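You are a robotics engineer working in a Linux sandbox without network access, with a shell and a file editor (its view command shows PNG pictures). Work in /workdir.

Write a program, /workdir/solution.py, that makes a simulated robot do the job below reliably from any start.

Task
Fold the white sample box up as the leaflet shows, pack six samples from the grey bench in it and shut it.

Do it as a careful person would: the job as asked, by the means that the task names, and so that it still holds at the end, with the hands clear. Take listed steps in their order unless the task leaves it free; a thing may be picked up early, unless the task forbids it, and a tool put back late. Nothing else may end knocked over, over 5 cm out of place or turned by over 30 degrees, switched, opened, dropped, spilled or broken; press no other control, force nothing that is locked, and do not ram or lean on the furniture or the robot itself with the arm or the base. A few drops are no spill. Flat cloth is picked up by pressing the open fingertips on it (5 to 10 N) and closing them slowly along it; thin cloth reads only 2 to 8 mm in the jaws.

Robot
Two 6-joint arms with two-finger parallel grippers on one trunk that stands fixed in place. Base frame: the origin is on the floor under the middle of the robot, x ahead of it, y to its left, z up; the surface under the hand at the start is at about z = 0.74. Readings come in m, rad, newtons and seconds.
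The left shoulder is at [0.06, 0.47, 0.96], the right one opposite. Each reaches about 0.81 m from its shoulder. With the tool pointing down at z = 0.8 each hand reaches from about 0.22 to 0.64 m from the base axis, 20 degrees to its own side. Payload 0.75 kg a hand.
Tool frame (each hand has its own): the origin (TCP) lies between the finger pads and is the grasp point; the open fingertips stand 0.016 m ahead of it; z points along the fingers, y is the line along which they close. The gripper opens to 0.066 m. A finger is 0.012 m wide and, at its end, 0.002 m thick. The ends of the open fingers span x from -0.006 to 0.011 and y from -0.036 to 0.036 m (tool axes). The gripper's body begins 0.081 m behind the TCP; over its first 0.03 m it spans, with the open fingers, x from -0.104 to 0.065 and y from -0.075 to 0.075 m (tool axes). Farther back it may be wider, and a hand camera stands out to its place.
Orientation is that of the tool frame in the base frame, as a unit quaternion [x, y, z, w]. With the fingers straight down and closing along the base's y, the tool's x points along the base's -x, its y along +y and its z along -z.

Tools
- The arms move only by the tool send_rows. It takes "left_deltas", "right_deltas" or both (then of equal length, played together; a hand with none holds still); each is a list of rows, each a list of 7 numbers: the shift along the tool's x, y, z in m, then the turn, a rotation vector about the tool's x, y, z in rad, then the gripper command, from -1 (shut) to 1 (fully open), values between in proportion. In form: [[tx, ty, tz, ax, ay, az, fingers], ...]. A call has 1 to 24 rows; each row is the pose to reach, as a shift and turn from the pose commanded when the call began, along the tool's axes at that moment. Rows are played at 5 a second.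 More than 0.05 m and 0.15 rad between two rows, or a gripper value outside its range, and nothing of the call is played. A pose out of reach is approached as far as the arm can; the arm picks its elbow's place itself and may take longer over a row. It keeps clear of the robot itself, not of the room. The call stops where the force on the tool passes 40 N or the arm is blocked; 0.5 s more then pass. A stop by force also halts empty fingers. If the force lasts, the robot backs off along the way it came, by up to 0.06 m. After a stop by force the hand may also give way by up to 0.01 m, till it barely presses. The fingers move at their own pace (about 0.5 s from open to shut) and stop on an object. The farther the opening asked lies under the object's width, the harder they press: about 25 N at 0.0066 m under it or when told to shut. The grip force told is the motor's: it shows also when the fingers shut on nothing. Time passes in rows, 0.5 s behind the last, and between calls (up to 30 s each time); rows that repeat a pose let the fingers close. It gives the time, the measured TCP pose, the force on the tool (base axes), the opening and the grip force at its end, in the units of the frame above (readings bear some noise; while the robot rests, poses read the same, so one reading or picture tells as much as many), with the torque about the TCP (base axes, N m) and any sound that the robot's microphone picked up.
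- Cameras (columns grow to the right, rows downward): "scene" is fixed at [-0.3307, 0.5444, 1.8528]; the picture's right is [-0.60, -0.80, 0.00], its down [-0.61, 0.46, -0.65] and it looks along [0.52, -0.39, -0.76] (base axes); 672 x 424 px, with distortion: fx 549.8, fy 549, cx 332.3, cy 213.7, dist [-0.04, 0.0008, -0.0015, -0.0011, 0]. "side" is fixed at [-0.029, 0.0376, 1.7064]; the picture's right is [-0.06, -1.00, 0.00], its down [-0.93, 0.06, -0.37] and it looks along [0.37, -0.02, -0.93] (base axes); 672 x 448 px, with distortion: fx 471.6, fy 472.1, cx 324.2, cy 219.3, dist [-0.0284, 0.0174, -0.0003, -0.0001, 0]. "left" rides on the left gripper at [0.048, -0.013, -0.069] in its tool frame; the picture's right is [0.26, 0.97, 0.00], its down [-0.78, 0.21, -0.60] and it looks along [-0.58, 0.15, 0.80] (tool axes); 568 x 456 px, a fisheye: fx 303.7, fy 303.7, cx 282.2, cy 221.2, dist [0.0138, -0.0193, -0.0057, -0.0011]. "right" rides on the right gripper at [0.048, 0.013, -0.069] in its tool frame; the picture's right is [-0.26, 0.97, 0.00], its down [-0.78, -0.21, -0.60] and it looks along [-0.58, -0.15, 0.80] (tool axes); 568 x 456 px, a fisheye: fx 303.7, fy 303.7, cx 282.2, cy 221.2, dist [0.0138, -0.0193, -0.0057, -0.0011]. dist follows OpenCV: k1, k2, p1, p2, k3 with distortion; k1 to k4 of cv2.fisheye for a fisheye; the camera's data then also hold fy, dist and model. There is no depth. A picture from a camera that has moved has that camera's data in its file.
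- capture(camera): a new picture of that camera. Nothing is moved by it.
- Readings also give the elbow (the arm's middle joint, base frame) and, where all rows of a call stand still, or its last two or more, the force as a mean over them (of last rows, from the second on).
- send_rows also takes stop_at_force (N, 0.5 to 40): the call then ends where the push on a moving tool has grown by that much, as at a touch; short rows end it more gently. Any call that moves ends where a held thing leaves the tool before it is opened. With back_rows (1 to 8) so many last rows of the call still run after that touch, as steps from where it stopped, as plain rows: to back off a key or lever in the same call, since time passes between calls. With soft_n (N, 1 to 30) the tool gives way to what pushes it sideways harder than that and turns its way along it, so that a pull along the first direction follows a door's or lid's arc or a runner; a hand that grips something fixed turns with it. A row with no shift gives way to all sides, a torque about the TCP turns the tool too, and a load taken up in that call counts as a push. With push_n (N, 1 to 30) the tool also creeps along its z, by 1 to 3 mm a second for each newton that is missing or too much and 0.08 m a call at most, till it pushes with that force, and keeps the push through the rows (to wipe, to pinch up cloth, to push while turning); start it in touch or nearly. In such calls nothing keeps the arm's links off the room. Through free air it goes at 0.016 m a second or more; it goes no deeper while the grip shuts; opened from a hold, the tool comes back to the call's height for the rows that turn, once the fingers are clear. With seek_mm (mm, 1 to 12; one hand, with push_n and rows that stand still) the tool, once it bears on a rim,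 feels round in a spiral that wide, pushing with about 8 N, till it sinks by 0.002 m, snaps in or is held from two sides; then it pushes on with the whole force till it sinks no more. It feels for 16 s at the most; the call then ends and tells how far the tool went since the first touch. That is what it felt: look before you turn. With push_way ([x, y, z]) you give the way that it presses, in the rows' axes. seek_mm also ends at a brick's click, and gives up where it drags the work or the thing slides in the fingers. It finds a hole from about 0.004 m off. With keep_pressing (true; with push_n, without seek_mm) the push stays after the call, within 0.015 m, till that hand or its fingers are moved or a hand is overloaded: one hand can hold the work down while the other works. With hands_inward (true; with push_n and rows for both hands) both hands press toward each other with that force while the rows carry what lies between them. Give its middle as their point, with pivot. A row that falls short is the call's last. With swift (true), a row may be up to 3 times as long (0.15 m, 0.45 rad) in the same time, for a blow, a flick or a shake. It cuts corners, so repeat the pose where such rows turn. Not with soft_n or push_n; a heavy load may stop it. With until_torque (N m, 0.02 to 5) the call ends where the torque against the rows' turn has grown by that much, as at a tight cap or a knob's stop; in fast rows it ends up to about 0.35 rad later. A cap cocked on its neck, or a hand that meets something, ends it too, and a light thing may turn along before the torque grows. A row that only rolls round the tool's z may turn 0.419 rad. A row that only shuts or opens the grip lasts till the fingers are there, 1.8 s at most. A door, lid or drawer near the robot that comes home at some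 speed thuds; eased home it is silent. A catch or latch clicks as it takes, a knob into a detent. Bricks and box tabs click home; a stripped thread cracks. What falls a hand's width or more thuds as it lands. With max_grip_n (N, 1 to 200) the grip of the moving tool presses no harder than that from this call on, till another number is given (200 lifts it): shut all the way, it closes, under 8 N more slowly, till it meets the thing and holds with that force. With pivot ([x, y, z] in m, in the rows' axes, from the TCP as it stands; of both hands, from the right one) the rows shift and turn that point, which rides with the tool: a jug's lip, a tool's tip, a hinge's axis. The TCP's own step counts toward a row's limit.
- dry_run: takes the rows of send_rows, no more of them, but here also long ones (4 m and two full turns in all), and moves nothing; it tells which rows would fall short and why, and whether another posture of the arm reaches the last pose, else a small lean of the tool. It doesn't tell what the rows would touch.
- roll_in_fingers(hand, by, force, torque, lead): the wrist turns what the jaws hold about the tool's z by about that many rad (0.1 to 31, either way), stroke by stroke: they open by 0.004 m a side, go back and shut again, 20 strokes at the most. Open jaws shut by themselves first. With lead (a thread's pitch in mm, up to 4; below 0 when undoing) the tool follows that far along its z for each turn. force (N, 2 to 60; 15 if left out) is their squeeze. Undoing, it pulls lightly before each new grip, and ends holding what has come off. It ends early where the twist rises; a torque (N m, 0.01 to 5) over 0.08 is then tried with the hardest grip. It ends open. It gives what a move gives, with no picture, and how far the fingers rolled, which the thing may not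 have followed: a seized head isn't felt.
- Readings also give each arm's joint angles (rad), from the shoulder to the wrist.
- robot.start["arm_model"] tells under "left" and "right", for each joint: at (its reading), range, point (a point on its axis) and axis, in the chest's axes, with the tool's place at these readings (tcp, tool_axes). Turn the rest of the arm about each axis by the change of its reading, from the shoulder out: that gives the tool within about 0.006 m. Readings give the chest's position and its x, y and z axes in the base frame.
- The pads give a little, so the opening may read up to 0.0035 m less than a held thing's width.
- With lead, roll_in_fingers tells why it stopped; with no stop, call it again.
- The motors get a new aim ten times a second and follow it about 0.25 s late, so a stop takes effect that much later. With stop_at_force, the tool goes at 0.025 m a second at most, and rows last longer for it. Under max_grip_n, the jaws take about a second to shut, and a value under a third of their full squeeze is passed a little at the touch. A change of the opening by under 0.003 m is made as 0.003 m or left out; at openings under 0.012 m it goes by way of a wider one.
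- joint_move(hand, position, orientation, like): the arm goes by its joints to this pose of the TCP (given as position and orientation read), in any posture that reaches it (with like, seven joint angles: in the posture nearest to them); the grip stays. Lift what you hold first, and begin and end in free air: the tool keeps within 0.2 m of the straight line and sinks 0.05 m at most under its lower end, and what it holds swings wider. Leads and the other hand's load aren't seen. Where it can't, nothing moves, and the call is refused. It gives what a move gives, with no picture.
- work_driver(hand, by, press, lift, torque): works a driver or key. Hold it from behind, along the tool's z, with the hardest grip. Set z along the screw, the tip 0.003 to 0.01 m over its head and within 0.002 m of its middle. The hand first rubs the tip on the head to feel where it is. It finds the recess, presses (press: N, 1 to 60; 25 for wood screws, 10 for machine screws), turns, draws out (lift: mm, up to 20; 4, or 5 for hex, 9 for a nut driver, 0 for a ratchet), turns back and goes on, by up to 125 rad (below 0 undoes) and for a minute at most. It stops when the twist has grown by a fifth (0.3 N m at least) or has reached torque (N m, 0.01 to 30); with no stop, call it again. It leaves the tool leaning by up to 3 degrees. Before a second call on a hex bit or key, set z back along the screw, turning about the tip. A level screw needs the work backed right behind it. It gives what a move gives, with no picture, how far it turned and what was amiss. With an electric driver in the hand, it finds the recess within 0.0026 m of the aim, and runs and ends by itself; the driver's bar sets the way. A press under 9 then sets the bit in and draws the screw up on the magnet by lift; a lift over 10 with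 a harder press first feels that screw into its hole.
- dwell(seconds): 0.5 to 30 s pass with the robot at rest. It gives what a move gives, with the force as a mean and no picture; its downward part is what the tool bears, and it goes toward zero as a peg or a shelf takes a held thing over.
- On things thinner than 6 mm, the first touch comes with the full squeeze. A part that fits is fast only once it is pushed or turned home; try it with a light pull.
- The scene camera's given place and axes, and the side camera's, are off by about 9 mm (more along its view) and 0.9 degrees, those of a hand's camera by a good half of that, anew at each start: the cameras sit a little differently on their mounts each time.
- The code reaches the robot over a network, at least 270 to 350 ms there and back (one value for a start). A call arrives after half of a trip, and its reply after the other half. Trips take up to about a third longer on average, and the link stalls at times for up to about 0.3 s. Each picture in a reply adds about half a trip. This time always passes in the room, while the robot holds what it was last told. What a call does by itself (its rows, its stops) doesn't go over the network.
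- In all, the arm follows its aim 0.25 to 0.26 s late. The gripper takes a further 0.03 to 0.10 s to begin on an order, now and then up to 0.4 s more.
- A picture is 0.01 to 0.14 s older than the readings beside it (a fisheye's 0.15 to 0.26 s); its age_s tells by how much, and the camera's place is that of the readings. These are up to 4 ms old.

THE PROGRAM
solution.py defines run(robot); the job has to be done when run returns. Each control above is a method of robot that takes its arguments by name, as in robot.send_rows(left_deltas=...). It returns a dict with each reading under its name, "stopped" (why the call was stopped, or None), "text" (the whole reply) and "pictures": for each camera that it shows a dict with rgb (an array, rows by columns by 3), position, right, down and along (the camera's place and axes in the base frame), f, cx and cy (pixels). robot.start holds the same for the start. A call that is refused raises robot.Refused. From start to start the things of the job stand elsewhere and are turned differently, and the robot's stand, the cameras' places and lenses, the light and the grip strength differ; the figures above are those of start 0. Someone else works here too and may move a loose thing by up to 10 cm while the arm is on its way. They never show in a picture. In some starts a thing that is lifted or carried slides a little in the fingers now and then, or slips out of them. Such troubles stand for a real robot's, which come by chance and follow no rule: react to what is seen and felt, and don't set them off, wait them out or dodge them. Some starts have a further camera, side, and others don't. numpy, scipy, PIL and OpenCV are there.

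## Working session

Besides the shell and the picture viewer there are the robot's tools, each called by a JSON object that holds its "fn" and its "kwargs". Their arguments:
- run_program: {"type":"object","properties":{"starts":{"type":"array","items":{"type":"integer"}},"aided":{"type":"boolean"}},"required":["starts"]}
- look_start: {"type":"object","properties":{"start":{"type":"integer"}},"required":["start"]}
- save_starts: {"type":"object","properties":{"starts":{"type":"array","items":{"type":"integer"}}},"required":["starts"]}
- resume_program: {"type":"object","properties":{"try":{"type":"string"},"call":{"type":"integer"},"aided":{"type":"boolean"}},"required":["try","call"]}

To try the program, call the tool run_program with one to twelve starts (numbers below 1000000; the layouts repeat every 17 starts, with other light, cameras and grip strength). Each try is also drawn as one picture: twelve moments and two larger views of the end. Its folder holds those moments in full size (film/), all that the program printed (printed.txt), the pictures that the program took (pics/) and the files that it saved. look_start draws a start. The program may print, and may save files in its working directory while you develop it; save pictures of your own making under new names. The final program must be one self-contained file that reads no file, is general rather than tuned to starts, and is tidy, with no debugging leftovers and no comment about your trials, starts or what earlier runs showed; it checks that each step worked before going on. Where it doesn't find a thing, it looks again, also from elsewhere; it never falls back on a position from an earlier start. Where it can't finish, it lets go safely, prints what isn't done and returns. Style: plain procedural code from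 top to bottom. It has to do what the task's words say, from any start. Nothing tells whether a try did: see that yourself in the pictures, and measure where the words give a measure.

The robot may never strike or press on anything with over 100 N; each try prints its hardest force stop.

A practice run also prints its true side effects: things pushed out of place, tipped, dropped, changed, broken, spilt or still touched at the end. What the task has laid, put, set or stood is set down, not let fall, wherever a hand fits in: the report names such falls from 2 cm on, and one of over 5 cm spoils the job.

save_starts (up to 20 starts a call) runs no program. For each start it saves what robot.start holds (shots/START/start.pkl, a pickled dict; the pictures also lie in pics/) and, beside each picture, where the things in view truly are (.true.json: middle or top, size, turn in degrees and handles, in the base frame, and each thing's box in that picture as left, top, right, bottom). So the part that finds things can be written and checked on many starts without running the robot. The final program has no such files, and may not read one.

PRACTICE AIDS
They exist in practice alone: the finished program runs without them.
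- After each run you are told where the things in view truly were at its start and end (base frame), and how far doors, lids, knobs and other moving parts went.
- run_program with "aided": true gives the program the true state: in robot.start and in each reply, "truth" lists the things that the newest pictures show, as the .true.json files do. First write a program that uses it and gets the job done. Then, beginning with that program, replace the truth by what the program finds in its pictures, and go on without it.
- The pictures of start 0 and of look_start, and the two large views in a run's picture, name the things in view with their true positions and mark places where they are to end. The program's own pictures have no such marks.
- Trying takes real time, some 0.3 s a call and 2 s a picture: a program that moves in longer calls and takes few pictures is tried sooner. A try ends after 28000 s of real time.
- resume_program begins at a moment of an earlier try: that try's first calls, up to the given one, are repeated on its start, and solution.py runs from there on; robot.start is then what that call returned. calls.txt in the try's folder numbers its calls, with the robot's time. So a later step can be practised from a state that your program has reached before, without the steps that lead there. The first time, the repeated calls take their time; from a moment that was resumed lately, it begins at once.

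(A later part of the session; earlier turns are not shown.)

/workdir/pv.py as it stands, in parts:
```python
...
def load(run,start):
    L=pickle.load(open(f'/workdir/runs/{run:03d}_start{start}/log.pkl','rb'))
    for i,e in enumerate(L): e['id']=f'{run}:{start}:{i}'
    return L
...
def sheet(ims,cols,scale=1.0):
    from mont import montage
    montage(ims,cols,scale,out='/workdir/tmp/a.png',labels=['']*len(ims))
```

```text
truly, parts that move: white sample box back wall turns from 90 (shut) to 0 (open) degrees: -0 at the start, -1.3 to 90.5 on the way, 90.5 at the end; white sample box front wall turns from 90 (shut) to 0 (open) degrees: -0 at the start, -0 to 90.1 on the way, 89.3 at the end; white sample box right side turns from 90 (shut) to 0 (open) degrees: 0 at the start, 0 to 160.7 on the way, 89.4 at the end; white sample box left side turns from 90 (shut) to 0 (open) degrees: 0 at the start, 0 to 161.1 on the way, 89.9 at the end; white sample box wall top turns from 90 (shut) to 0 (open) degrees: -0 at the start, -0 to 98.1 on the way, 91.2 at the end; white sample box right back ear turns from 90 (shut) to 0 (open) degrees: 0 at the start, -78.4 to 169.3 on the way, 90 at the end; white sample box right front ear turns from 90 (shut) to 0 (open) degrees: -0 at the start, -78.4 to 157 on the way, 89.6 at the end; white sample box inner wall turns from 90 (shut) to 0 (open) degrees: 0 at the start, 0 to 109.7 on the way, 87.9 at the end
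Setback: I see 4 samples on the bench, not 6
The box is folded, packed and shut.

start 2006: the program ran to its end; ended at 1049 s after 394 calls; force stops 0; side effects: none; picture: runs/083_start2006/film.png
truly, at the start (base frame, m): white sample box middle [0.417, 0.175, 0.741], turned 29.0 degrees; sample middle [0.546, -0.045, 0.749], turned -113.0 degrees; white sample box inside top [0.416, 0.177, 0.743], turned 29.0 degrees; sample middle [0.45, -0.128, 0.749], turned -103.0 degrees; sample middle [0.358, -0.046, 0.749], turned -118.0 degrees; sample middle [0.223, -0.075, 0.749], turned -118.0 degrees; sample middle [0.362, -0.223, 0.749], turned -96.0 degrees; sample middle [0.309, -0.141, 0.749], turned -95.0 degrees; white sample box left side middle [0.313, 0.117, 0.741], turned to 0.0 degrees (shut 90.0, open 0.0); white sample box back wall middle [0.366, 0.266, 0.741], turned to -0.0 degrees (shut 90.0, open 0.0); white sample box left back ear middle [0.262, 0.208, 0.741], turned to 0.0 degrees (shut 90.0, open 0.0); white sample box front wall middle [0.468, 0.084, 0.741], turned to -0.0 degrees (shut 90.0, open 0.0); white sample box left front ear middle [0.365, 0.024, 0.741], turned to -0.0 degrees (shut 90.0, open 0.0); white sample box wall top middle [0.48, 0.062, 0.741], turned to -0.0 degrees (shut 90.0, open 0.0); white sample box right side middle [0.521, 0.234, 0.741], turned to 0.0 degrees (shut 90.0, open 0.0); white sample box right back ear middle [0.47, 0.324, 0.741], turned to 0.0 degrees (shut 90.0, open 0.0)
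truly, at the end (base frame, m): white sample box middle [0.418, -0.129, 0.741], turned -9.0 degrees; sample middle [0.414, -0.161, 0.752], turned 169.0 degrees; white sample box inside top [0.418, -0.127, 0.743], turned -9.0 degrees; sample middle [0.361, -0.153, 0.752], turned 171.0 degrees; sample middle [0.424, -0.094, 0.752], turned 171.0 degrees; sample middle [0.47, -0.169, 0.752], turned 170.0 degrees; sample middle [0.37, -0.086, 0.752], turned 170.0 degrees; sample middle [0.478, -0.102, 0.752], turned 172.0 degrees; white sample box wall top middle [0.406, -0.206, 0.787], turned to 89.2 degrees (shut 90.0, open 0.0); white sample box front wall middle [0.406, -0.21, 0.764], turned to 89.3 degrees (shut 90.0, open 0.0); white sample box left front ear middle [0.339, -0.196, 0.764], turned to 89.6 degrees (shut 90.0, open 0.0); white sample box inner wall middle [0.407, -0.203, 0.765], turned to 89.9 degrees (shut 90.0, open 0.0); white sample box lid flap middle [0.407, -0.199, 0.762], turned to 88.4 degrees (shut 90.0, open 0.0); white sample box right front ear middle [0.474, -0.216, 0.764], turned to 89.6 degrees (shut 90.0, open 0.0); white sample box lid middle [0.418, -0.124, 0.783], turned to 92.0 degrees (shut 90.0, open 0.0); white sample box left side middle [0.322, -0.114, 0.764], turned to 90.0 degrees (shut 90.0, open 0.0)
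truly, parts that move: white sample box left side turns from 90 (shut) to 0 (open) degrees: 0 at the start, 0 to 161.2 on the way, 90 at the end; white sample box back wall turns from 90 (shut) to 0 (open) degrees: -0 at the start, -1.3 to 90.5 on the way, 90.5 at the end; white sample box left back ear turns from 90 (shut) to 0 (open) degrees: 0 at the start, -78.9 to 166.7 on the way, 89.9 at the end; white sample box front wall turns from 90 (shut) to 0 (open) degrees: -0 at the start, -0 to 90.7 on the way, 89.3 at the end; white sample box left front ear turns from 90 (shut) to 0 (open) degrees: -0 at the start, -78.9 to 156.6 on the way, 89.6 at the end; white sample box wall top turns from 90 (shut) to 0 (open) degrees: -0 at the start, -0 to 97.9 on the way, 89.2 at the end; white sample box right side turns from 90 (shut) to 0 (open) degrees: 0 at the start, 0 to 160.9 on the way, 89.4 at the end; white sample box right back ear turns from 90 (shut) to 0 (open) degrees: 0 at the start, -78.9 to 168.2 on the way, 89.9 at the end
The box is folded, packed and shut.

start 2007: the program ran to its end; ended at 994 s after 366 calls; force stops 0; side effects: none; picture: runs/083_start2007/film.png
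truly, at the start (base frame, m): white sample box middle [0.374, 0.135, 0.741], turned 12.0 degrees; sample middle [0.51, -0.205, 0.749], turned -97.0 degrees; white sample box inside top [0.374, 0.137, 0.743], turned 12.0 degrees; sample middle [0.417, -0.132, 0.749], turned -105.0 degrees; sample middle [0.543, -0.086, 0.749], turned -62.0 degrees; sample middle [0.316, -0.118, 0.749], turned -105.0 degrees; sample middle [0.432, -0.264, 0.749], turned -88.0 degrees; sample middle [0.352, -0.233, 0.749], turned -60.0 degrees; white sample box left side middle [0.257, 0.11, 0.741], turned to 0.0 degrees (shut 90.0, open 0.0); white sample box front wall middle [0.396, 0.033, 0.741], turned to -0.0 degrees (shut 90.0, open 0.0); white sample box left front ear middle [0.28, 0.006, 0.741], turned to -0.0 degrees (shut 90.0, open 0.0); white sample box wall top middle [0.401, 0.008, 0.741], turned to -0.0 degrees (shut 90.0, open 0.0); white sample box back wall middle [0.353, 0.237, 0.741], turned to -0.0 degrees (shut 90.0, open 0.0); white sample box left back ear middle [0.236, 0.212, 0.741], turned to 0.0 degrees (shut 90.0, open 0.0); white sample box inner wall middle [0.406, -0.017, 0.741], turned to 0.0 degrees (shut 90.0, open 0.0); white sample box right side middle [0.491, 0.159, 0.741], turned to 0.0 degrees (shut 90.0, open 0.0)
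truly, at the end (base frame, m): white sample box middle [0.415, -0.13, 0.741], turned -9.0 degrees; sample middle [0.412, -0.163, 0.752], turned 171.0 degrees; white sample box inside top [0.416, -0.129, 0.743], turned -9.0 degrees; sample middle [0.358, -0.155, 0.752], turned 170.0 degrees; sample middle [0.423, -0.098, 0.752], turned 170.0 degrees; sample middle [0.468, -0.171, 0.752], turned 171.0 degrees; sample middle [0.369, -0.09, 0.752], turned 170.0 degrees; sample middle [0.478, -0.106, 0.752], turned 169.0 degrees; white sample box wall top middle [0.402, -0.208, 0.787], turned to 89.9 degrees (shut 90.0, open 0.0); white sample box front wall middle [0.402, -0.211, 0.764], turned to 89.3 degrees (shut 90.0, open 0.0); white sample box left front ear middle [0.335, -0.197, 0.764], turned to 89.6 degrees (shut 90.0, open 0.0); white sample box inner wall middle [0.403, -0.204, 0.764], turned to 89.2 degrees (shut 90.0, open 0.0); white sample box lid flap middle [0.403, -0.201, 0.762], turned to 88.4 degrees (shut 90.0, open 0.0); white sample box right front ear middle [0.47, -0.219, 0.764], turned to 89.6 degrees (shut 90.0, open 0.0); white sample box lid middle [0.416, -0.126, 0.783], turned to 92.0 degrees (shut 90.0, open 0.0); white sample box left side middle [0.32, -0.115, 0.764], turned to 90.3 degrees (shut 90.0, open 0.0)
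truly, parts that move: white sample box left side turns from 90 (shut) to 0 (open) degrees: 0 at the start, 0 to 161.3 on the way, 90.3 at the end; white sample box front wall turns from 90 (shut) to 0 (open) degrees: -0 at the start, -0 to 90.4 on the way, 89.3 at the end; white sample box left front ear turns from 90 (shut) to 0 (open) degrees: -0 at the start, -78.9 to 156.1 on the way, 89.6 at the end; white sample box wall top turns from 90 (shut) to 0 (open) degrees: -0 at the start, -0 to 98.4 on the way, 89.9 at the end; white sample box back wall turns from 90 (shut) to 0 (open) degrees: -0 at the start, -1.2 to 90.5 on the way, 90.5 at the end; white sample box left back ear turns from 90 (shut) to 0 (open) degrees: 0 at the start, -78.9 to 166.8 on the way, 90 at the end; white sample box inner wall turns from 90 (shut) to 0 (open) degrees: 0 at the start, 0 to 111.8 on the way, 89.2 at the end; white sample box right side turns from 90 (shut) to 0 (open) degrees: 0 at the start, 0 to 160.8 on the way, 89.4 at the end
The box is folded, packed and shut.

start 2008: the program ran to its end; ended at 1009 s after 382 calls; force stops 0; side effects: none; picture: runs/083_start2008/film.png
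truly, at the start (base frame, m): white sample box middle [0.465, 0.236, 0.741], turned 31.0 degrees; sample middle [0.601, -0.061, 0.749], turned -93.0 degrees; white sample box inside top [0.464, 0.238, 0.743], turned 31.0 degrees; sample middle [0.499, -0.082, 0.749], turned -85.0 degrees; sample middle [0.413, -0.07, 0.749], turned -60.0 degrees; sample middle [0.527, -0.165, 0.749], turned -94.0 degrees; sample middle [0.531, 0.02, 0.749], turned -68.0 degrees; sample middle [0.394, 0.012, 0.749], turned -81.0 degrees; white sample box left side middle [0.363, 0.175, 0.741], turned to 0.0 degrees (shut 90.0, open 0.0); white sample box back wall middle [0.412, 0.326, 0.741], turned to -0.0 degrees (shut 90.0, open 0.0); white sample box left back ear middle [0.31, 0.265, 0.741], turned to 0.0 degrees (shut 90.0, open 0.0); white sample box front wall middle [0.518, 0.147, 0.741], turned to -0.0 degrees (shut 90.0, open 0.0); white sample box left front ear middle [0.417, 0.084, 0.741], turned to -0.0 degrees (shut 90.0, open 0.0); white sample box wall top middle [0.532, 0.125, 0.741], turned to -0.0 degrees (shut 90.0, open 0.0); white sample box right side middle [0.567, 0.297, 0.741], turned to 0.0 degrees (shut 90.0, open 0.0); white sample box inner wall middle [0.545, 0.103, 0.741], turned to 0.0 degrees (shut 90.0, open 0.0)
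truly, at the end (base frame, m): white sample box middle [0.413, -0.129, 0.741], turned -9.0 degrees; sample middle [0.408, -0.161, 0.752], turned 171.0 degrees; white sample box inside top [0.413, -0.127, 0.743], turned -9.0 degrees; sample middle [0.355, -0.152, 0.752], turned 170.0 degrees; sample middle [0.42, -0.095, 0.752], turned 170.0 degrees; sample middle [0.463, -0.169, 0.752], turned 170.0 degrees; sample middle [0.366, -0.085, 0.752], turned 170.0 degrees; sample middle [0.473, -0.107, 0.752], turned 172.0 degrees; white sample box wall top middle [0.4, -0.206, 0.787], turned to 90.2 degrees (shut 90.0, open 0.0); white sample box front wall middle [0.4, -0.21, 0.764], turned to 89.3 degrees (shut 90.0, open 0.0); white sample box left front ear middle [0.333, -0.195, 0.764], turned to 89.6 degrees (shut 90.0, open 0.0); white sample box inner wall middle [0.401, -0.202, 0.764], turned to 88.9 degrees (shut 90.0, open 0.0); white sample box lid flap middle [0.402, -0.199, 0.762], turned to 88.4 degrees (shut 90.0, open 0.0); white sample box right front ear middle [0.468, -0.217, 0.764], turned to 89.6 degrees (shut 90.0, open 0.0); white sample box lid middle [0.414, -0.124, 0.783], turned to 92.0 degrees (shut 90.0, open 0.0); white sample box left lid wing middle [0.322, -0.111, 0.766], turned to 87.6 degrees (shut 90.0, open 0.0)
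truly, parts that move: white sample box left side turns from 90 (shut) to 0 (open) degrees: 0 at the start, 0 to 161.1 on the way, 89.4 at the end; white sample box back wall turns from 90 (shut) to 0 (open) degrees: -0 at the start, -1.3 to 90.6 on the way, 90.5 at the end; white sample box left back ear turns from 90 (shut) to 0 (open) degrees: 0 at the start, -78.9 to 167.4 on the way, 90 at the end; white sample box front wall turns from 90 (shut) to 0 (open) degrees: -0 at the start, -0 to 90.3 on the way, 89.3 at the end; white sample box left front ear turns from 90 (shut) to 0 (open) degrees: -0 at the start, -78.9 to 159 on the way, 89.6 at the end; white sample box wall top turns from 90 (shut) to 0 (open) degrees: -0 at the start, -0 to 97.9 on the way, 90.2 at the end; white sample box right side turns from 90 (shut) to 0 (open) degrees: 0 at the start, 0 to 160.9 on the way, 89.4 at the end; white sample box inner wall turns from 90 (shut) to 0 (open) degrees: 0 at the start, 0 to 111.2 on the way, 88.9 at the end
The box is folded, packed and shut.

start 2009: the program ran to its end; ended at 1035 s after 388 calls; force stops 0; side effects: none; picture: runs/083_start2009/film.png
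truly, at the start (base frame, m): white sample box middle [0.448, 0.249, 0.741], turned 17.0 degrees; sample middle [0.486, -0.097, 0.749], turned -110.0 degrees; white sample box inside top [0.448, 0.251, 0.743], turned 17.0 degrees; sample middle [0.36, -0.164, 0.749], turned -70.0 degrees; sample middle [0.34, 0.005, 0.749], turned -96.0 degrees; sample middle [0.257, -0.058, 0.749], turned -77.0 degrees; sample middle [0.521, -0.18, 0.749], turned -61.0 degrees; sample middle [0.435, -0.01, 0.749], turned -104.0 degrees; white sample box left side middle [0.334, 0.215, 0.741], turned to 0.0 degrees (shut 90.0, open 0.0); white sample box left front ear middle [0.365, 0.112, 0.741], turned to -0.0 degrees (shut 90.0, open 0.0); white sample box front wall middle [0.478, 0.149, 0.741], turned to -0.0 degrees (shut 90.0, open 0.0); white sample box left back ear middle [0.305, 0.314, 0.741], turned to 0.0 degrees (shut 90.0, open 0.0); white sample box wall top middle [0.486, 0.124, 0.741], turned to -0.0 degrees (shut 90.0, open 0.0); white sample box inner wall middle [0.493, 0.1, 0.741], turned to 0.0 degrees (shut 90.0, open 0.0); white sample box back wall middle [0.418, 0.349, 0.741], turned to -0.0 degrees (shut 90.0, open 0.0); white sample box right side middle [0.563, 0.283, 0.741], turned to 0.0 degrees (shut 90.0, open 0.0)
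truly, at the end (base frame, m): white sample box middle [0.41, -0.131, 0.741], turned -10.0 degrees; sample middle [0.404, -0.166, 0.752], turned 170.0 degrees; white sample box inside top [0.41, -0.13, 0.743], turned -10.0 degrees; sample middle [0.351, -0.156, 0.752], turned 170.0 degrees; sample middle [0.416, -0.099, 0.752], turned 169.0 degrees; sample middle [0.463, -0.175, 0.752], turned 166.0 degrees; sample middle [0.363, -0.09, 0.752], turned 170.0 degrees; sample middle [0.471, -0.11, 0.752], turned 169.0 degrees; white sample box wall top middle [0.397, -0.209, 0.787], turned to 89.5 degrees (shut 90.0, open 0.0); white sample box front wall middle [0.396, -0.212, 0.764], turned to 89.3 degrees (shut 90.0, open 0.0); white sample box left front ear middle [0.33, -0.197, 0.764], turned to 89.6 degrees (shut 90.0, open 0.0); white sample box inner wall middle [0.397, -0.205, 0.764], turned to 89.6 degrees (shut 90.0, open 0.0); white sample box lid flap middle [0.398, -0.202, 0.762], turned to 88.4 degrees (shut 90.0, open 0.0); white sample box right front ear middle [0.464, -0.22, 0.764], turned to 89.6 degrees (shut 90.0, open 0.0); white sample box lid middle [0.411, -0.127, 0.783], turned to 91.9 degrees (shut 90.0, open 0.0); white sample box left side middle [0.315, -0.115, 0.764], turned to 89.4 degrees (shut 90.0, open 0.0)
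truly, parts that move: white sample box left side turns from 90 (shut) to 0 (open) degrees: 0 at the start, 0 to 161.3 on the way, 89.4 at the end; white sample box left front ear turns from 90 (shut) to 0 (open) degrees: -0 at the start, -78.9 to 156.2 on the way, 89.6 at the end; white sample box front wall turns from 90 (shut) to 0 (open) degrees: -0 at the start, -0 to 90.2 on the way, 89.3 at the end; white sample box left back ear turns from 90 (shut) to 0 (open) degrees: 0 at the start, -78.9 to 164.2 on the way, 90 at the end; white sample box wall top turns from 90 (shut) to 0 (open) degrees: -0 at the start, -0 to 97.8 on the way, 89.5 at the end; white sample box inner wall turns from 90 (shut) to 0 (open) degrees: 0 at the start, 0 to 111.1 on the way, 89.6 at the end; white sample box back wall turns from 90 (shut) to 0 (open) degrees: -0 at the start, -1.3 to 90.5 on the way, 90.5 at the end; white sample box right side turns from 90 (shut) to 0 (open) degrees: 0 at the start, 0 to 160.9 on the way, 89.4 at the end
The box is folded, packed and shut.

start 2010: the program ran to its end; ended at 998 s after 375 calls; force stops 0; side effects: none; picture: runs/083_start2010/film.png
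truly, at the start (base frame, m): white sample box middle [0.448, 0.206, 0.741], turned -3.0 degrees; sample middle [0.506, -0.023, 0.749], turned -72.0 degrees; white sample box inside top [0.449, 0.207, 0.743], turned -3.0 degrees; sample middle [0.322, -0.017, 0.749], turned -82.0 degrees; sample middle [0.257, -0.117, 0.749], turned -99.0 degrees; sample middle [0.407, -0.031, 0.749], turned -61.0 degrees; sample middle [0.53, -0.123, 0.749], turned -112.0 degrees; sample middle [0.352, -0.126, 0.749], turned -100.0 degrees; white sample box left front ear middle [0.323, 0.106, 0.741], turned to -0.0 degrees (shut 90.0, open 0.0); white sample box left side middle [0.329, 0.213, 0.741], turned to 0.0 degrees (shut 90.0, open 0.0); white sample box wall top middle [0.441, 0.076, 0.741], turned to -0.0 degrees (shut 90.0, open 0.0); white sample box front wall middle [0.442, 0.101, 0.741], turned to -0.0 degrees (shut 90.0, open 0.0); white sample box inner wall middle [0.439, 0.05, 0.741], turned to 0.0 degrees (shut 90.0, open 0.0); white sample box left back ear middle [0.336, 0.316, 0.741], turned to 0.0 degrees (shut 90.0, open 0.0); white sample box right front ear middle [0.561, 0.092, 0.741], turned to -0.0 degrees (shut 90.0, open 0.0); white sample box back wall middle [0.455, 0.31, 0.741], turned to -0.0 degrees (shut 90.0, open 0.0)
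truly, at the end (base frame, m): white sample box middle [0.409, -0.136, 0.741], turned -10.0 degrees; sample middle [0.404, -0.167, 0.752], turned 170.0 degrees; white sample box inside top [0.409, -0.134, 0.743], turned -10.0 degrees; sample middle [0.35, -0.161, 0.752], turned 168.0 degrees; sample middle [0.414, -0.103, 0.752], turned 171.0 degrees; sample middle [0.457, -0.176, 0.752], turned 170.0 degrees; sample middle [0.361, -0.093, 0.752], turned 169.0 degrees; sample middle [0.467, -0.11, 0.752], turned 169.0 degrees; white sample box wall top middle [0.395, -0.213, 0.787], turned to 90.1 degrees (shut 90.0, open 0.0); white sample box front wall middle [0.395, -0.216, 0.764], turned to 89.3 degrees (shut 90.0, open 0.0); white sample box left front ear middle [0.328, -0.202, 0.764], turned to 89.6 degrees (shut 90.0, open 0.0); white sample box inner wall middle [0.396, -0.209, 0.764], turned to 89.0 degrees (shut 90.0, open 0.0); white sample box lid flap middle [0.397, -0.206, 0.762], turned to 88.4 degrees (shut 90.0, open 0.0); white sample box right front ear middle [0.463, -0.224, 0.764], turned to 89.6 degrees (shut 90.0, open 0.0); white sample box lid middle [0.409, -0.131, 0.783], turned to 92.0 degrees (shut 90.0, open 0.0); white sample box left side middle [0.313, -0.12, 0.764], turned to 89.7 degrees (shut 90.0, open 0.0)
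truly, parts that move: white sample box left front ear turns from 90 (shut) to 0 (open) degrees: -0 at the start, -78.9 to 158.4 on the way, 89.6 at the end; white sample box left side turns from 90 (shut) to 0 (open) degrees: 0 at the start, 0 to 161.1 on the way, 89.7 at the end; white sample box wall top turns from 90 (shut) to 0 (open) degrees: -0 at the start, -0 to 98.4 on the way, 90.1 at the end; white sample box front wall turns from 90 (shut) to 0 (open) degrees: -0 at the start, -0 to 90.6 on the way, 89.3 at the end; white sample box inner wall turns from 90 (shut) to 0 (open) degrees: 0 at the start, 0 to 110.4 on the way, 89 at the end; white sample box left back ear turns from 90 (shut) to 0 (open) degrees: 0 at the start, -78.9 to 166.9 on the way, 90 at the end; white sample box right front ear turns from 90 (shut) to 0 (open) degrees: -0 at the start, -78.9 to 155.7 on the way, 89.6 at the end; white sample box back wall turns from 90 (shut) to 0 (open) degrees: -0 at the start, -1.3 to 90.5 on the way, 90.5 at the end
The box is folded, packed and shut.

start 2011: the program ran to its end; ended at 1032 s after 383 calls; force stops 0; side effects: none; picture: runs/083_start2011/film.png
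truly, at the start (base frame, m): white sample box middle [0.485, 0.177, 0.741], turned -28.0 degrees; sample middle [0.575, -0.146, 0.749], turned -74.0 degrees; white sample box inside top [0.486, 0.179, 0.743], turned -28.0 degrees; sample middle [0.577, -0.066, 0.749], turned -85.0 degrees; sample middle [0.363, -0.187, 0.749], turned -101.0 degrees; sample middle [0.473, -0.185, 0.749], turned -94.0 degrees; sample middle [0.48, -0.095, 0.749], turned -84.0 degrees; sample middle [0.323, -0.021, 0.749], turned -84.0 degrees; white sample box left front ear middle [0.33, 0.14, 0.741], turned to -0.0 degrees (shut 90.0, open 0.0); white sample box left side middle [0.381, 0.234, 0.741], turned to 0.0 degrees (shut 90.0, open 0.0); white sample box front wall middle [0.436, 0.086, 0.741], turned to -0.0 degrees (shut 90.0, open 0.0); white sample box wall top middle [0.423, 0.063, 0.741], turned to -0.0 degrees (shut 90.0, open 0.0); white sample box inner wall middle [0.411, 0.04, 0.741], turned to 0.0 degrees (shut 90.0, open 0.0); white sample box left back ear middle [0.43, 0.325, 0.741], turned to 0.0 degrees (shut 90.0, open 0.0); white sample box back wall middle [0.535, 0.269, 0.741], turned to -0.0 degrees (shut 90.0, open 0.0); white sample box right front ear middle [0.539, 0.027, 0.741], turned to -0.0 degrees (shut 90.0, open 0.0)
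truly, at the end (base frame, m): white sample box middle [0.414, -0.131, 0.741], turned -11.0 degrees; sample middle [0.407, -0.161, 0.752], turned 168.0 degrees; white sample box inside top [0.415, -0.129, 0.743], turned -11.0 degrees; sample middle [0.354, -0.155, 0.752], turned 169.0 degrees; sample middle [0.421, -0.098, 0.752], turned 170.0 degrees; sample middle [0.462, -0.174, 0.752], turned 168.0 degrees; sample middle [0.368, -0.085, 0.752], turned -11.0 degrees; sample middle [0.475, -0.107, 0.752], turned 167.0 degrees; white sample box wall top middle [0.4, -0.208, 0.787], turned to 90.0 degrees (shut 90.0, open 0.0); white sample box front wall middle [0.399, -0.211, 0.764], turned to 89.3 degrees (shut 90.0, open 0.0); white sample box left front ear middle [0.333, -0.195, 0.764], turned to 89.6 degrees (shut 90.0, open 0.0); white sample box inner wall middle [0.4, -0.204, 0.764], turned to 89.1 degrees (shut 90.0, open 0.0); white sample box lid flap middle [0.401, -0.201, 0.762], turned to 88.4 degrees (shut 90.0, open 0.0); white sample box right front ear middle [0.467, -0.22, 0.764], turned to 89.6 degrees (shut 90.0, open 0.0); white sample box lid middle [0.415, -0.126, 0.783], turned to 92.0 degrees (shut 90.0, open 0.0); white sample box left side middle [0.319, -0.113, 0.764], turned to 89.9 degrees (shut 90.0, open 0.0)
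truly, parts that move: white sample box left front ear turns from 90 (shut) to 0 (open) degrees: -0 at the start, -78.9 to 156.6 on the way, 89.6 at the end; white sample box left side turns from 90 (shut) to 0 (open) degrees: 0 at the start, 0 to 161.3 on the way, 89.9 at the end; white sample box front wall turns from 90 (shut) to 0 (open) degrees: -0 at the start, -0 to 90.5 on the way, 89.3 at the end; white sample box wall top turns from 90 (shut) to 0 (open) degrees: -0 at the start, -0 to 97.5 on the way, 90 at the end; white sample box inner wall turns from 90 (shut) to 0 (open) degrees: 0 at the start, 0 to 109.9 on the way, 89.1 at the end; white sample box left back ear turns from 90 (shut) to 0 (open) degrees: 0 at the start, -78.9 to 166.9 on the way, 90 at the end; white sample box back wall turns from 90 (shut) to 0 (open) degrees: -0 at the start, -1.3 to 90.5 on the way, 90.5 at the end; white sample box right front ear turns from 90 (shut) to 0 (open) degrees: -0 at the start, -78.9 to 158.9 on the way, 89.6 at the end
The box is folded, packed and shut.
```

```bash
cd /workdir && cmp solution.py cand_083.py && cp cand_083.py good_083.py; ls runs/083_start2003 runs/083_start2003/film; ls runs/083_start2003/pics | wc -l; cat runs/083_start2003/printed.txt; sed -n 1,3p runs/083_start2003/calls.txt | cut -c1-200
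```

```text
runs/083_start2003:
calls.txt
film
film.png
pics
printed.txt
solution.py

runs/083_start2003/film:
00_0s.png
01_37s.png
02_77s.png
03_120s.png
04_174s.png
05_261s.png
06_366s.png
07_514s.png
08_719s.png
09_844s.png
10_991s.png
11_1156s.png
252
Setback: a pose was out of reach
Setback: a pose was out of reach
Setback: a pose was out of reach
Setback: a pose was out of reach
Not done: packing the samples, shutting the lid
1 4.7 s joint_move
2 5.7 s joint_move
3 8.5 s send_rows
```

View /workdir/runs/083_start2003/film.png

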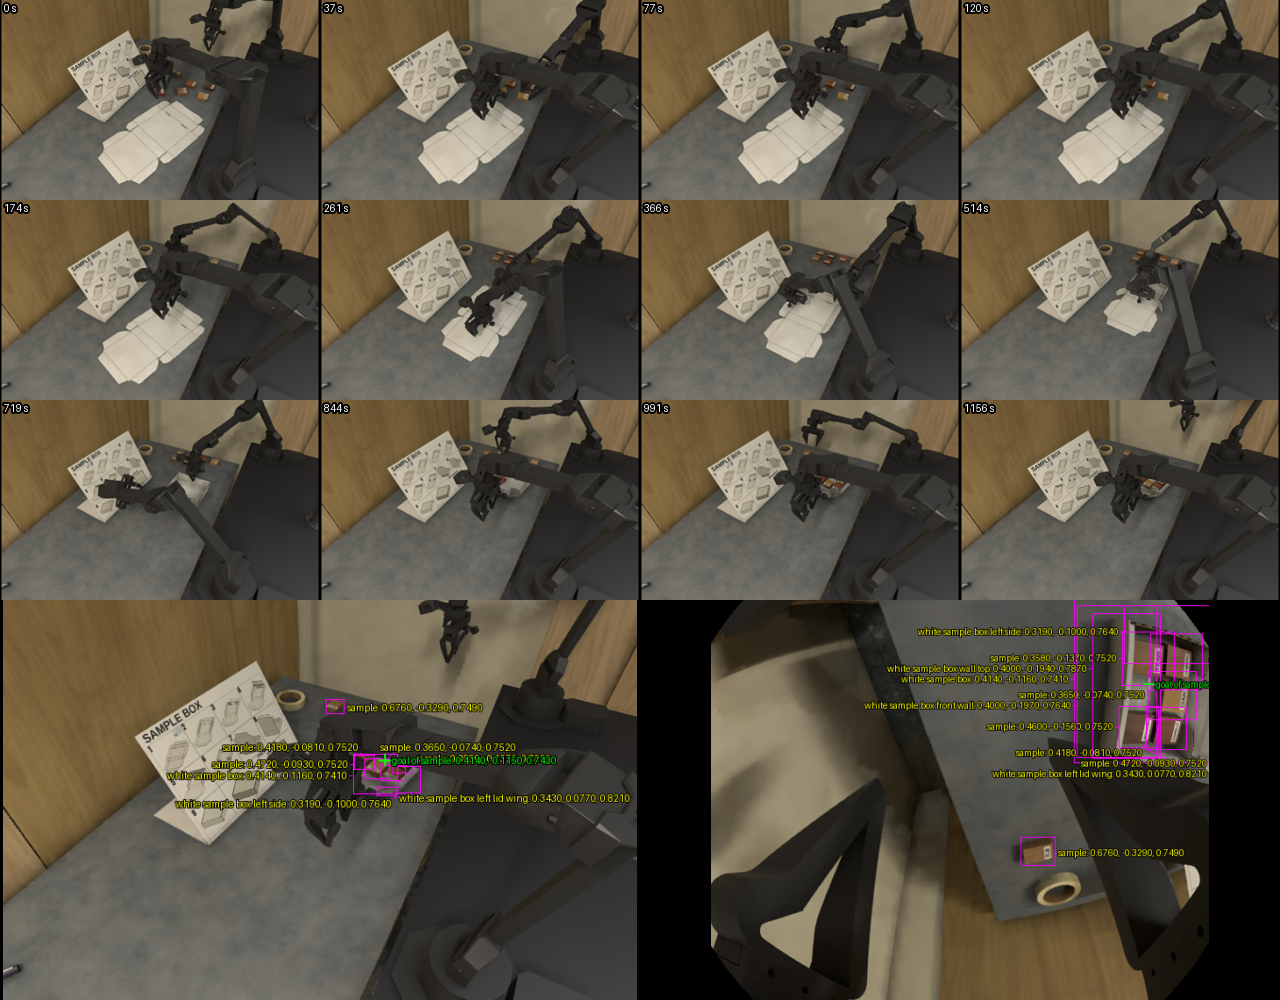

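View /workdir/runs/083_start2005/film.png

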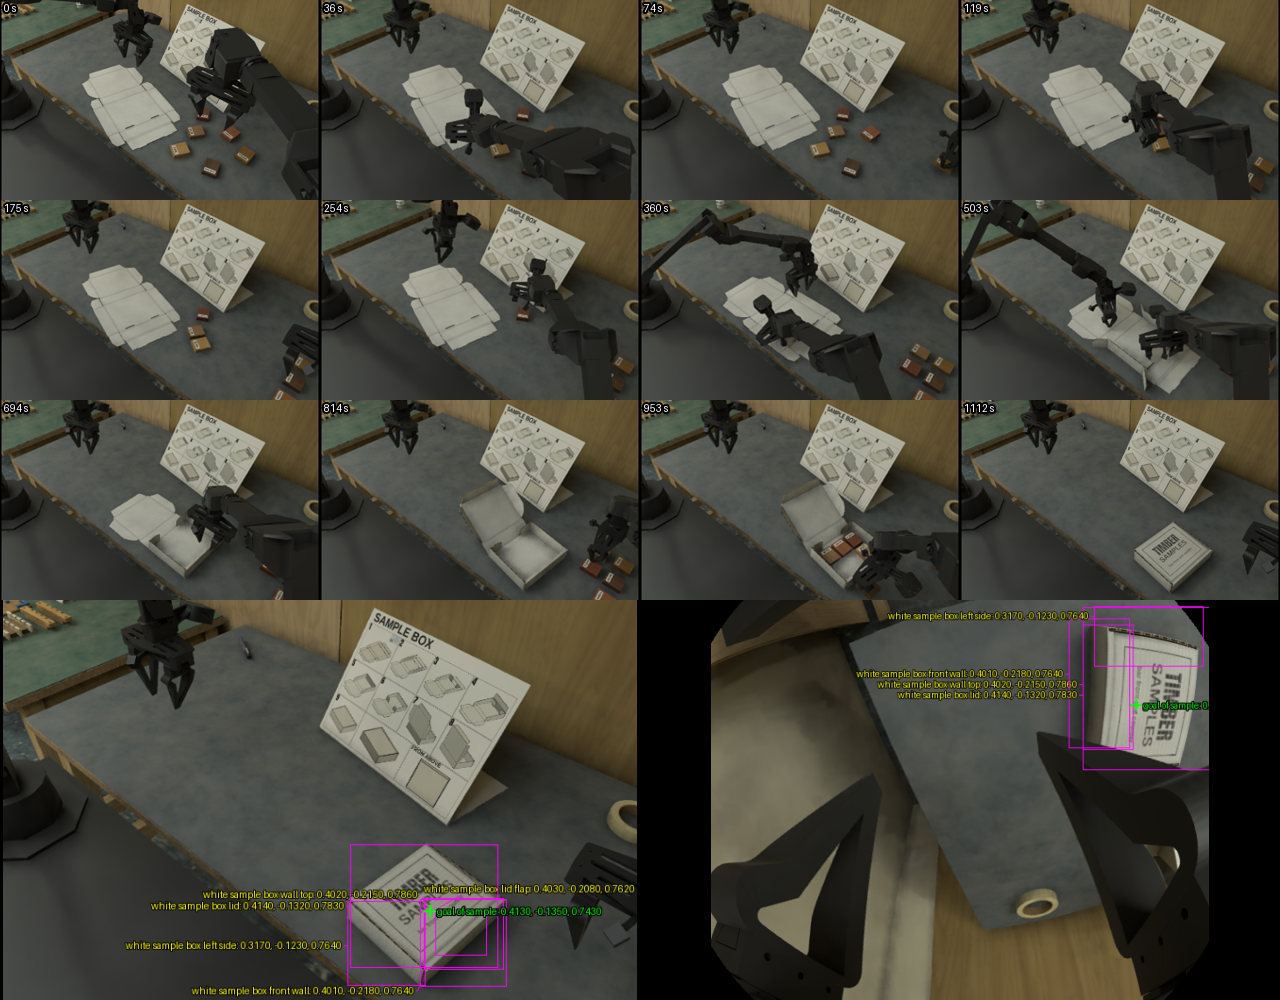

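```bash
cd /workdir && ls runs/083_start2003/pics | grep png | tr '\n' ' '; echo; grep -n capture runs/083_start2003/calls.txt | awk '{printf "%s:%ss ", $1, $2}' | sed 's/[0-9]*:\([0-9]*\):/\1:/g'; echo; cat tmp/w.py
```

```text
000_left.png 000_right.png 000_scene.png 000_side.png 005_scene.png 006_right.png 007_left.png 008_side.png 010_left.png 011_left.png 014_left.png 017_left.png 019_left.png 022_left.png 026_right.png 028_right.png 031_right.png 033_right.png 036_right.png 038_right.png 041_right.png 044_right.png 047_right.png 050_right.png 053_right.png 061_right.png 072_right.png 081_right.png 091_right.png 103_right.png 105_right.png 108_right.png 110_right.png 112_right.png 115_right.png 129_left.png 136_left.png 143_left.png 147_right.png 150_left.png 164_left.png 166_left.png 170_right.png 185_left.png 188_right.png 192_left.png 201_left.png 212_left.png 220_left.png 222_left.png 226_right.png 233_right.png 241_right.png 243_right.png 247_left.png 256_left.png 259_right.png 262_right.png 271_right.png 277_left.png 283_left.png 290_left.png 294_right.png 304_left.png 306_left.png 312_left.png 315_left.png 320_left.png 322_left.png 328_left.png 332_right.png 334_right.png 339_right.png 344_right.png 346_right.png 353_right.png 355_right.png 357_right.png 359_right.png 361_right.png 364_right.png 366_right.png 368_right.png 370_right.png 375_right.png 379_right.png 382_right.png 387_right.png 391_right.png 393_right.png 398_right.png 403_right.png 405_right.png 410_right.png 414_right.png 416_right.png 425_right.png 426_right.png 428_right.png 430_right.png 432_right.png 434_right.png 436_right.png 438_right.png 440_right.png 442_right.png 451_right.png 452_right.png 454_right.png 456_right.png 458_right.png 460_right.png 462_right.png 464_right.png 466_right.png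 468_right.png 477_right.png 478_right.png 480_right.png 482_right.png 484_right.png 486_right.png 488_right.png 490_right.png 492_right.png 494_right.png 
4:8.8s 5:9.3s 6:9.8s 7:10.2s 9:13.3s 10:13.9s 12:16.8s 14:21.2s 16:25.1s 18:29.7s 21:37.1s 23:40.4s 25:44.4s 27:47.8s 29:52.2s 31:57.2s 33:62.2s 35:66.8s 37:72.2s 39:77.3s 41:83.0s 47:100.3s 55:120.2s 62:139.1s 70:160.0s 79:189.3s 81:193.7s 83:198.7s 85:203.7s 87:208.2s 89:214.2s 101:247.7s 107:268.5s 113:288.2s 116:296.2s 119:304.7s 131:333.5s 133:338.0s 136:347.0s 150:376.9s 153:385.9s 156:393.0s 164:416.9s 174:449.8s 181:473.3s 183:478.4s 186:485.6s 193:504.4s 200:523.5s 202:529.8s 206:539.3s 214:563.8s 217:569.5s 219:575.0s 228:602.1s 233:614.5s 239:628.9s 245:646.3s 249:656.8s 258:686.3s 260:692.7s 266:713.1s 268:719.1s 273:736.2s 275:741.8s 280:760.2s 284:772.0s 286:777.6s 291:791.5s 295:801.9s 297:807.6s 304:824.1s 306:826.1s 308:830.4s 310:834.9s 312:839.3s 314:844.2s 316:849.3s 318:853.9s 320:860.9s 325:875.3s 329:885.5s 331:891.1s 336:905.4s 340:915.6s 342:921.3s 347:935.0s 351:945.1s 353:950.8s 358:965.8s 362:975.9s 364:981.7s 372:999.7s 373:1000.3s 375:1002.7s 377:1004.7s 379:1009.0s 381:1014.0s 383:1018.4s 385:1023.4s 387:1028.4s 389:1035.2s 397:1053.3s 398:1053.9s 400:1056.3s 402:1058.4s 404:1062.6s 406:1067.7s 408:1072.0s 410:1077.0s 412:1081.9s 414:1088.7s 422:1106.7s 423:1107.3s 425:1109.7s 427:1111.7s 429:1116.0s 431:1120.4s 433:1124.8s 435:1129.7s 437:1134.7s 439:1141.5s 
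# draw found samples (green) and true ones (red): tmp/w.py COLS SCALE ids
exec(open('/workdir/pv.py').read())
ims=[]; cache={}
for id in sys.argv[3:]:
    r,s,i=map(int,id.split(':'))
    if (r,s) not in cache: cache[r,s]=load(r,s)
    e=cache[r,s][i]; pic=setup(e); im=draw(pic,None,id+' '+e['who']); eye=eye_of(pic,S['x'])[0]
    F=samples_in(pic)
    for T in F:
        p=project(pic,eye,put(T,SAMPLE*[(-.5,-.5,1),(.5,-.5,1),(.5,.5,1),(-.5,.5,1)]))
        if np.isfinite(p).all(): cv2.polylines(im,[p.astype(np.int32)],True,(0,255,0),1)
    print(id,[tuple(np.round(T[:2,3]*1000).astype(int).tolist()) for T in F],'true',[(tuple(np.round(np.array(t['centre'])*1000).astype(int).tolist()),t['tilt']) for t in e['samples']])
    ims.append(im)
sheet(ims,int(sys.argv[1]),float(sys.argv[2]))
```

```bash
cd /workdir && cat > tmp/sh.py <<'EOF'
# contact sheet of a try's pictures: tmp/sh.py DIR COLS SCALE n n n
import sys, glob, cv2, numpy as np
d, cols, scale = sys.argv[1], int(sys.argv[2]), float(sys.argv[3])
ims = []
for n in sys.argv[4:]:
    f = glob.glob(f'{d}/pics/{int(n):03d}_*.png')[0]
    im = cv2.resize(cv2.imread(f), (int(568 * scale), int(456 * scale)), interpolation=cv2.INTER_AREA)
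    cv2.putText(im, n, (4, 16), 0, 0.55, (0, 255, 255), 2)
    ims.append(im)
while len(ims) % cols: ims.append(0 * ims[0])
cv2.imwrite('/workdir/tmp/a.png', np.vstack([np.hstack(ims[i:i + cols]) for i in range(0, len(ims), cols)]))
EOF
python3 tmp/sh.py runs/083_start2003 4 0.6 53 61 72 81 91 103 110 112 332 344 353 361
```

```text
(no output)
```

View /workdir/tmp/a.png

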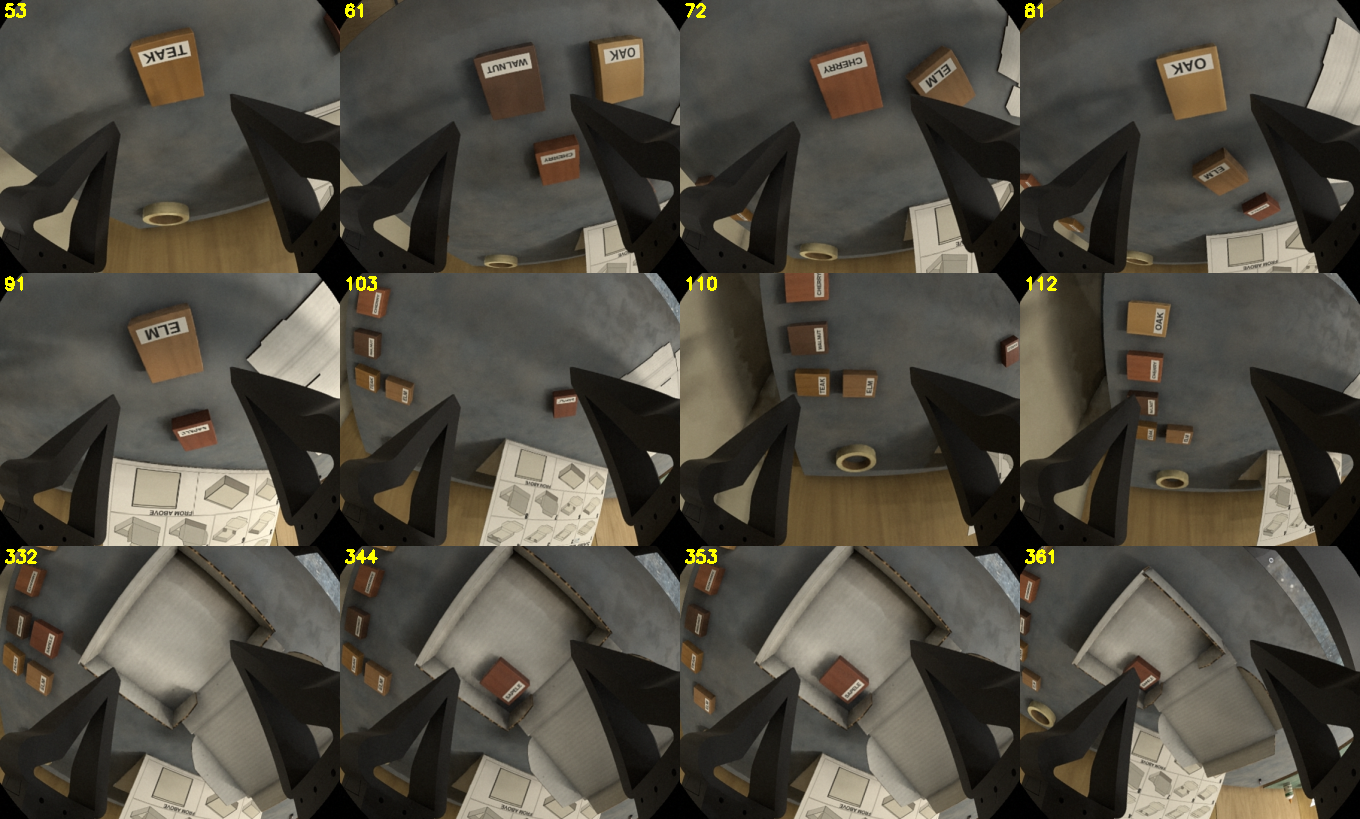

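```bash
cd /workdir && sed -n 283,308p runs/083_start2003/calls.txt; python3 tmp/sh.py runs/083_start2003 3 0.75 334 346 353 416 432 434; python3 - <<'EOF'
import json
for n in ('334','346','416'):
    j=json.load(open(f'/workdir/runs/083_start2003/pics/{n}_right.json')); print(n, j['position'], j['along'])
EOF
```

```text
283 771.6 s send_rows
284 772.0 s capture
285 777.3 s send_rows
286 777.6 s capture
287 782.4 s send_rows
288 784.2 s send_rows
289 786.9 s send_rows
290 791.1 s send_rows
291 791.5 s capture
292 793.9 s send_rows
293 796.1 s send_rows
294 801.6 s send_rows
295 801.9 s capture
296 807.3 s send_rows
297 807.6 s capture
298 812.3 s send_rows
299 813.5 s send_rows
300 814.7 s send_rows
301 816.4 s send_rows
302 818.0 s send_rows
303 823.8 s send_rows
304 824.1 s capture
305 825.8 s send_rows
306 826.1 s capture
307 830.1 s send_rows
308 830.4 s capture
334 [0.5254, -0.2525, 0.8965] [-0.1542, -0.5709, -0.8063]
346 [0.6104, -0.2563, 0.8979] [-0.1567, -0.5664, -0.8091]
416 [0.6664, -0.294, 0.9127] [-0.1323, -0.5636, -0.8154]
```

View /workdir/tmp/a.png

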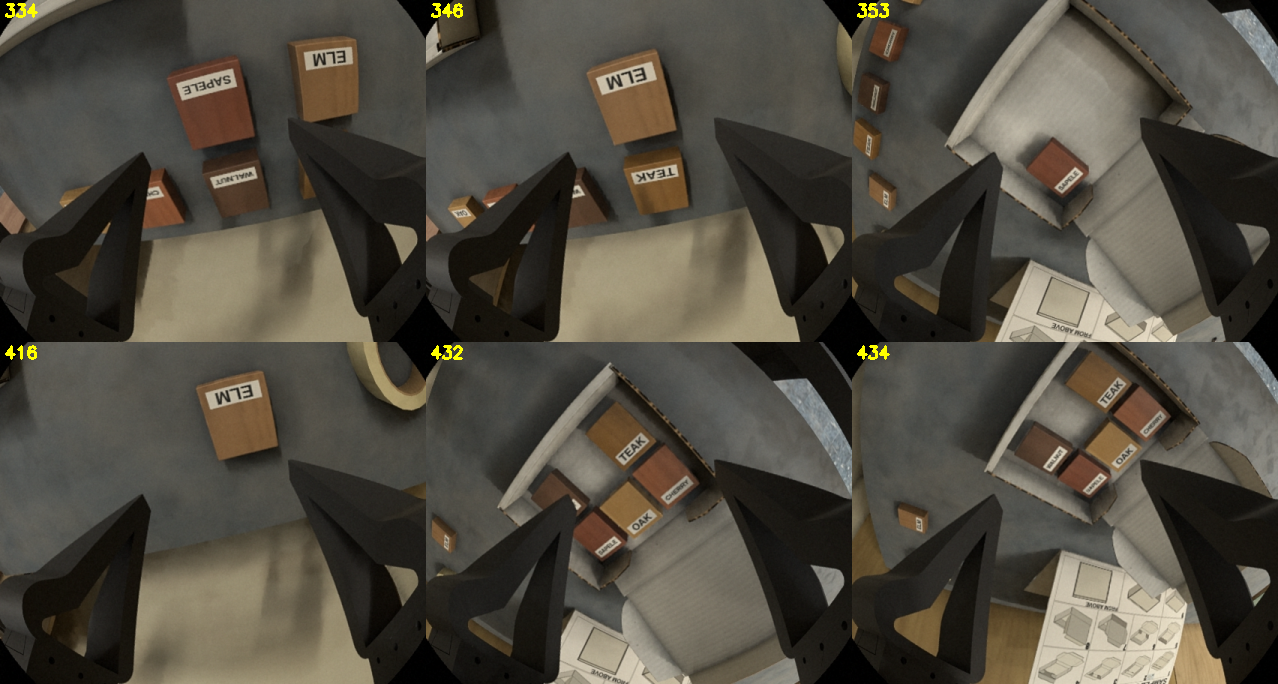

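```bash
cd /workdir && ls runs/083_start2005/pics | grep png | head -75 | tr '\n' ' '; echo; grep capture runs/083_start2005/calls.txt | head -70 | awk '{printf "%s:%s ", $1, $2}'; echo; cat pv.py | head -60
```

```text
000_left.png 000_right.png 000_scene.png 000_side.png 005_scene.png 006_right.png 007_left.png 008_side.png 010_left.png 011_left.png 014_left.png 017_left.png 019_left.png 022_left.png 026_right.png 028_right.png 031_right.png 033_right.png 036_right.png 038_right.png 041_right.png 053_right.png 061_right.png 072_right.png 074_right.png 077_right.png 080_right.png 082_right.png 085_right.png 087_right.png 090_right.png 092_right.png 095_right.png 101_left.png 102_left.png 104_right.png 107_right.png 109_right.png 112_right.png 114_right.png 116_right.png 119_right.png 121_right.png 129_right.png 139_right.png 151_left.png 158_left.png 165_left.png 168_right.png 172_left.png 187_left.png 189_left.png 193_right.png 207_left.png 210_right.png 214_left.png 223_left.png 234_left.png 242_left.png 244_left.png 247_right.png 255_right.png 263_right.png 265_right.png 269_left.png 278_left.png 281_right.png 283_right.png 293_right.png 298_left.png 305_left.png 311_left.png 316_right.png 325_left.png 327_left.png 
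4:8.6 5:9.0 6:9.5 7:9.9 9:13.1 10:13.7 12:16.4 14:20.9 16:24.5 18:29.1 21:36.1 23:39.3 25:43.1 27:46.3 29:50.6 31:55.6 33:60.6 41:81.5 47:99.4 55:118.9 57:124.9 59:129.3 61:134.4 63:139.4 65:143.9 67:149.3 69:154.4 71:160.0 73:165.0 78:178.0 79:178.6 81:181.9 83:186.4 85:191.3 87:196.3 89:200.9 91:206.2 93:211.3 95:216.0 102:233.5 110:253.9 120:285.0 126:305.7 132:325.6 135:333.9 138:342.3 152:373.2 154:377.6 157:386.6 170:415.1 173:424.3 176:431.6 184:455.7 194:488.0 201:511.9 203:516.9 206:524.4 213:543.4 220:562.4 222:568.0 226:577.4 234:601.6 237:607.0 239:612.5 248:640.0 253:652.2 259:666.6 265:684.0 269:694.2 278:723.4 
# offline perception helpers: load(run,start) -> list of picture records; setup(e) -> pic; draw(pic,x); sheet(ims,cols)
import glob,pickle,sys,time,os
exec(''.join(open(f).read() for f in sorted(glob.glob('/workdir/src/[a-w]*_*.py'))))
np.set_printoptions(precision=1,suppress=True,linewidth=200)
AB={n:''.join(w[0] for w in n.split()) for n in NAMES}
def load(run,start):
    L=pickle.load(open(f'/workdir/runs/{run:03d}_start{start}/log.pkl','rb'))
    for i,e in enumerate(L): e['id']=f'{run}:{start}:{i}'
    return L
def runs(lo=65,hi=999):
    out=[]
    for f in sorted(glob.glob('/workdir/runs/*_start*/log.pkl')):
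        r,s=f.split('/')[-2].split('_start')
        if lo<=int(r)<=hi: out.append((int(r),int(s)))
    return out
def get(id):
    r,s,i=map(int,id.split(':')); return load(r,s)[i]
def DOUBT(e):
    return e['doubts'] if 'doubts' in e else {k:[v[0]]+stages(*v,step=2.5) for k,v in DOUBT0(e).items()}
def DOUBT0(e):
    u=e.get('unsure',()); d={}; f=fold_angles(e['x'])
    if 'wall top' in u: return {tuple(FRONT):np.array([(0,0,0),(12,0,0),(15,20,5),(25,40,12),(50,50,40),(50,40,70),(52,55,75),(90,80,100)])}
    if e['who'].startswith('fold_sides'): return {(s,s[:-4]+'front ear',s[:-4]+'back ear'):np.array([(10,0,0),(72,0,0),(94,-43,-43),(100,-43,-43)]) for s in SIDES}
    if e['who'].startswith('fold_front:'): return {('front wall',):np.array([(0,),(20,)])}
    if e['who'].startswith('shut'): return {tuple(LID+WINGS+['lid flap']):np.array([(33,0,48,48,56),(50,25,48,48,56),(52,55,50,50,56),(90,50,88,88,56),(90,80,88,88,70),(90,92,88,88,88)])}
    return {(n,):np.array([(-45,),(100,)] if 'ear' in n else [(0,),(48,)] if n in SIDES+LID else [(0,),(70,)]) for n in u}
def setup(e):
    S.update(x=e['x'].copy(),P=e['P'].astype(float),mount=e['mount'],q=dict(e['q']),reply=e['reply'],pins={},tumbled='T' in sys.argv[0] or bool(os.environ.get('TUM')),doubts=DOUBT(e))
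    return prepare(e['pic']['camera'],dict(e['pic'],rgb=cv2.imdecode(e['png'],1)))
def draw(pic,x,label='',k=1,mask=False):
    im=cv2.resize((255*(pic['rgb'][...,::-1]/255.)**0.8).astype(np.uint8),None,fx=k,fy=k,interpolation=cv2.INTER_CUBIC)
    if x is not None:
      ed=box_edges(pic,x)
      if len(ed[0]):
        miss,c=nearest_edges(pic,ed,3)
        for p,m,cc,l in zip(ed[0],miss,c,ed[4]):
            col=((255,128,0) if l==l else (0,255,0)) if cc>FAINT and abs(m)<1.2 else ((255,0,255) if l==l else (0,0,255))
            cv2.circle(im,tuple(np.round(((p+.5)*k-.5)*16).astype(int)),20,col,-1,cv2.LINE_AA,4)
    cv2.putText(im,label,(3,14),0,0.5,(0,255,255),1)
    return im
def sheet(ims,cols,scale=1.0):
    from mont import montage
    montage(ims,cols,scale,out='/workdir/tmp/a.png',labels=['']*len(ims))
```

```bash
cd /workdir && python3 tmp/sh.py runs/083_start2005 4 0.6 41 72 74 77 80 82 92 95 104 107 121 129
```

```text
(no output)
```

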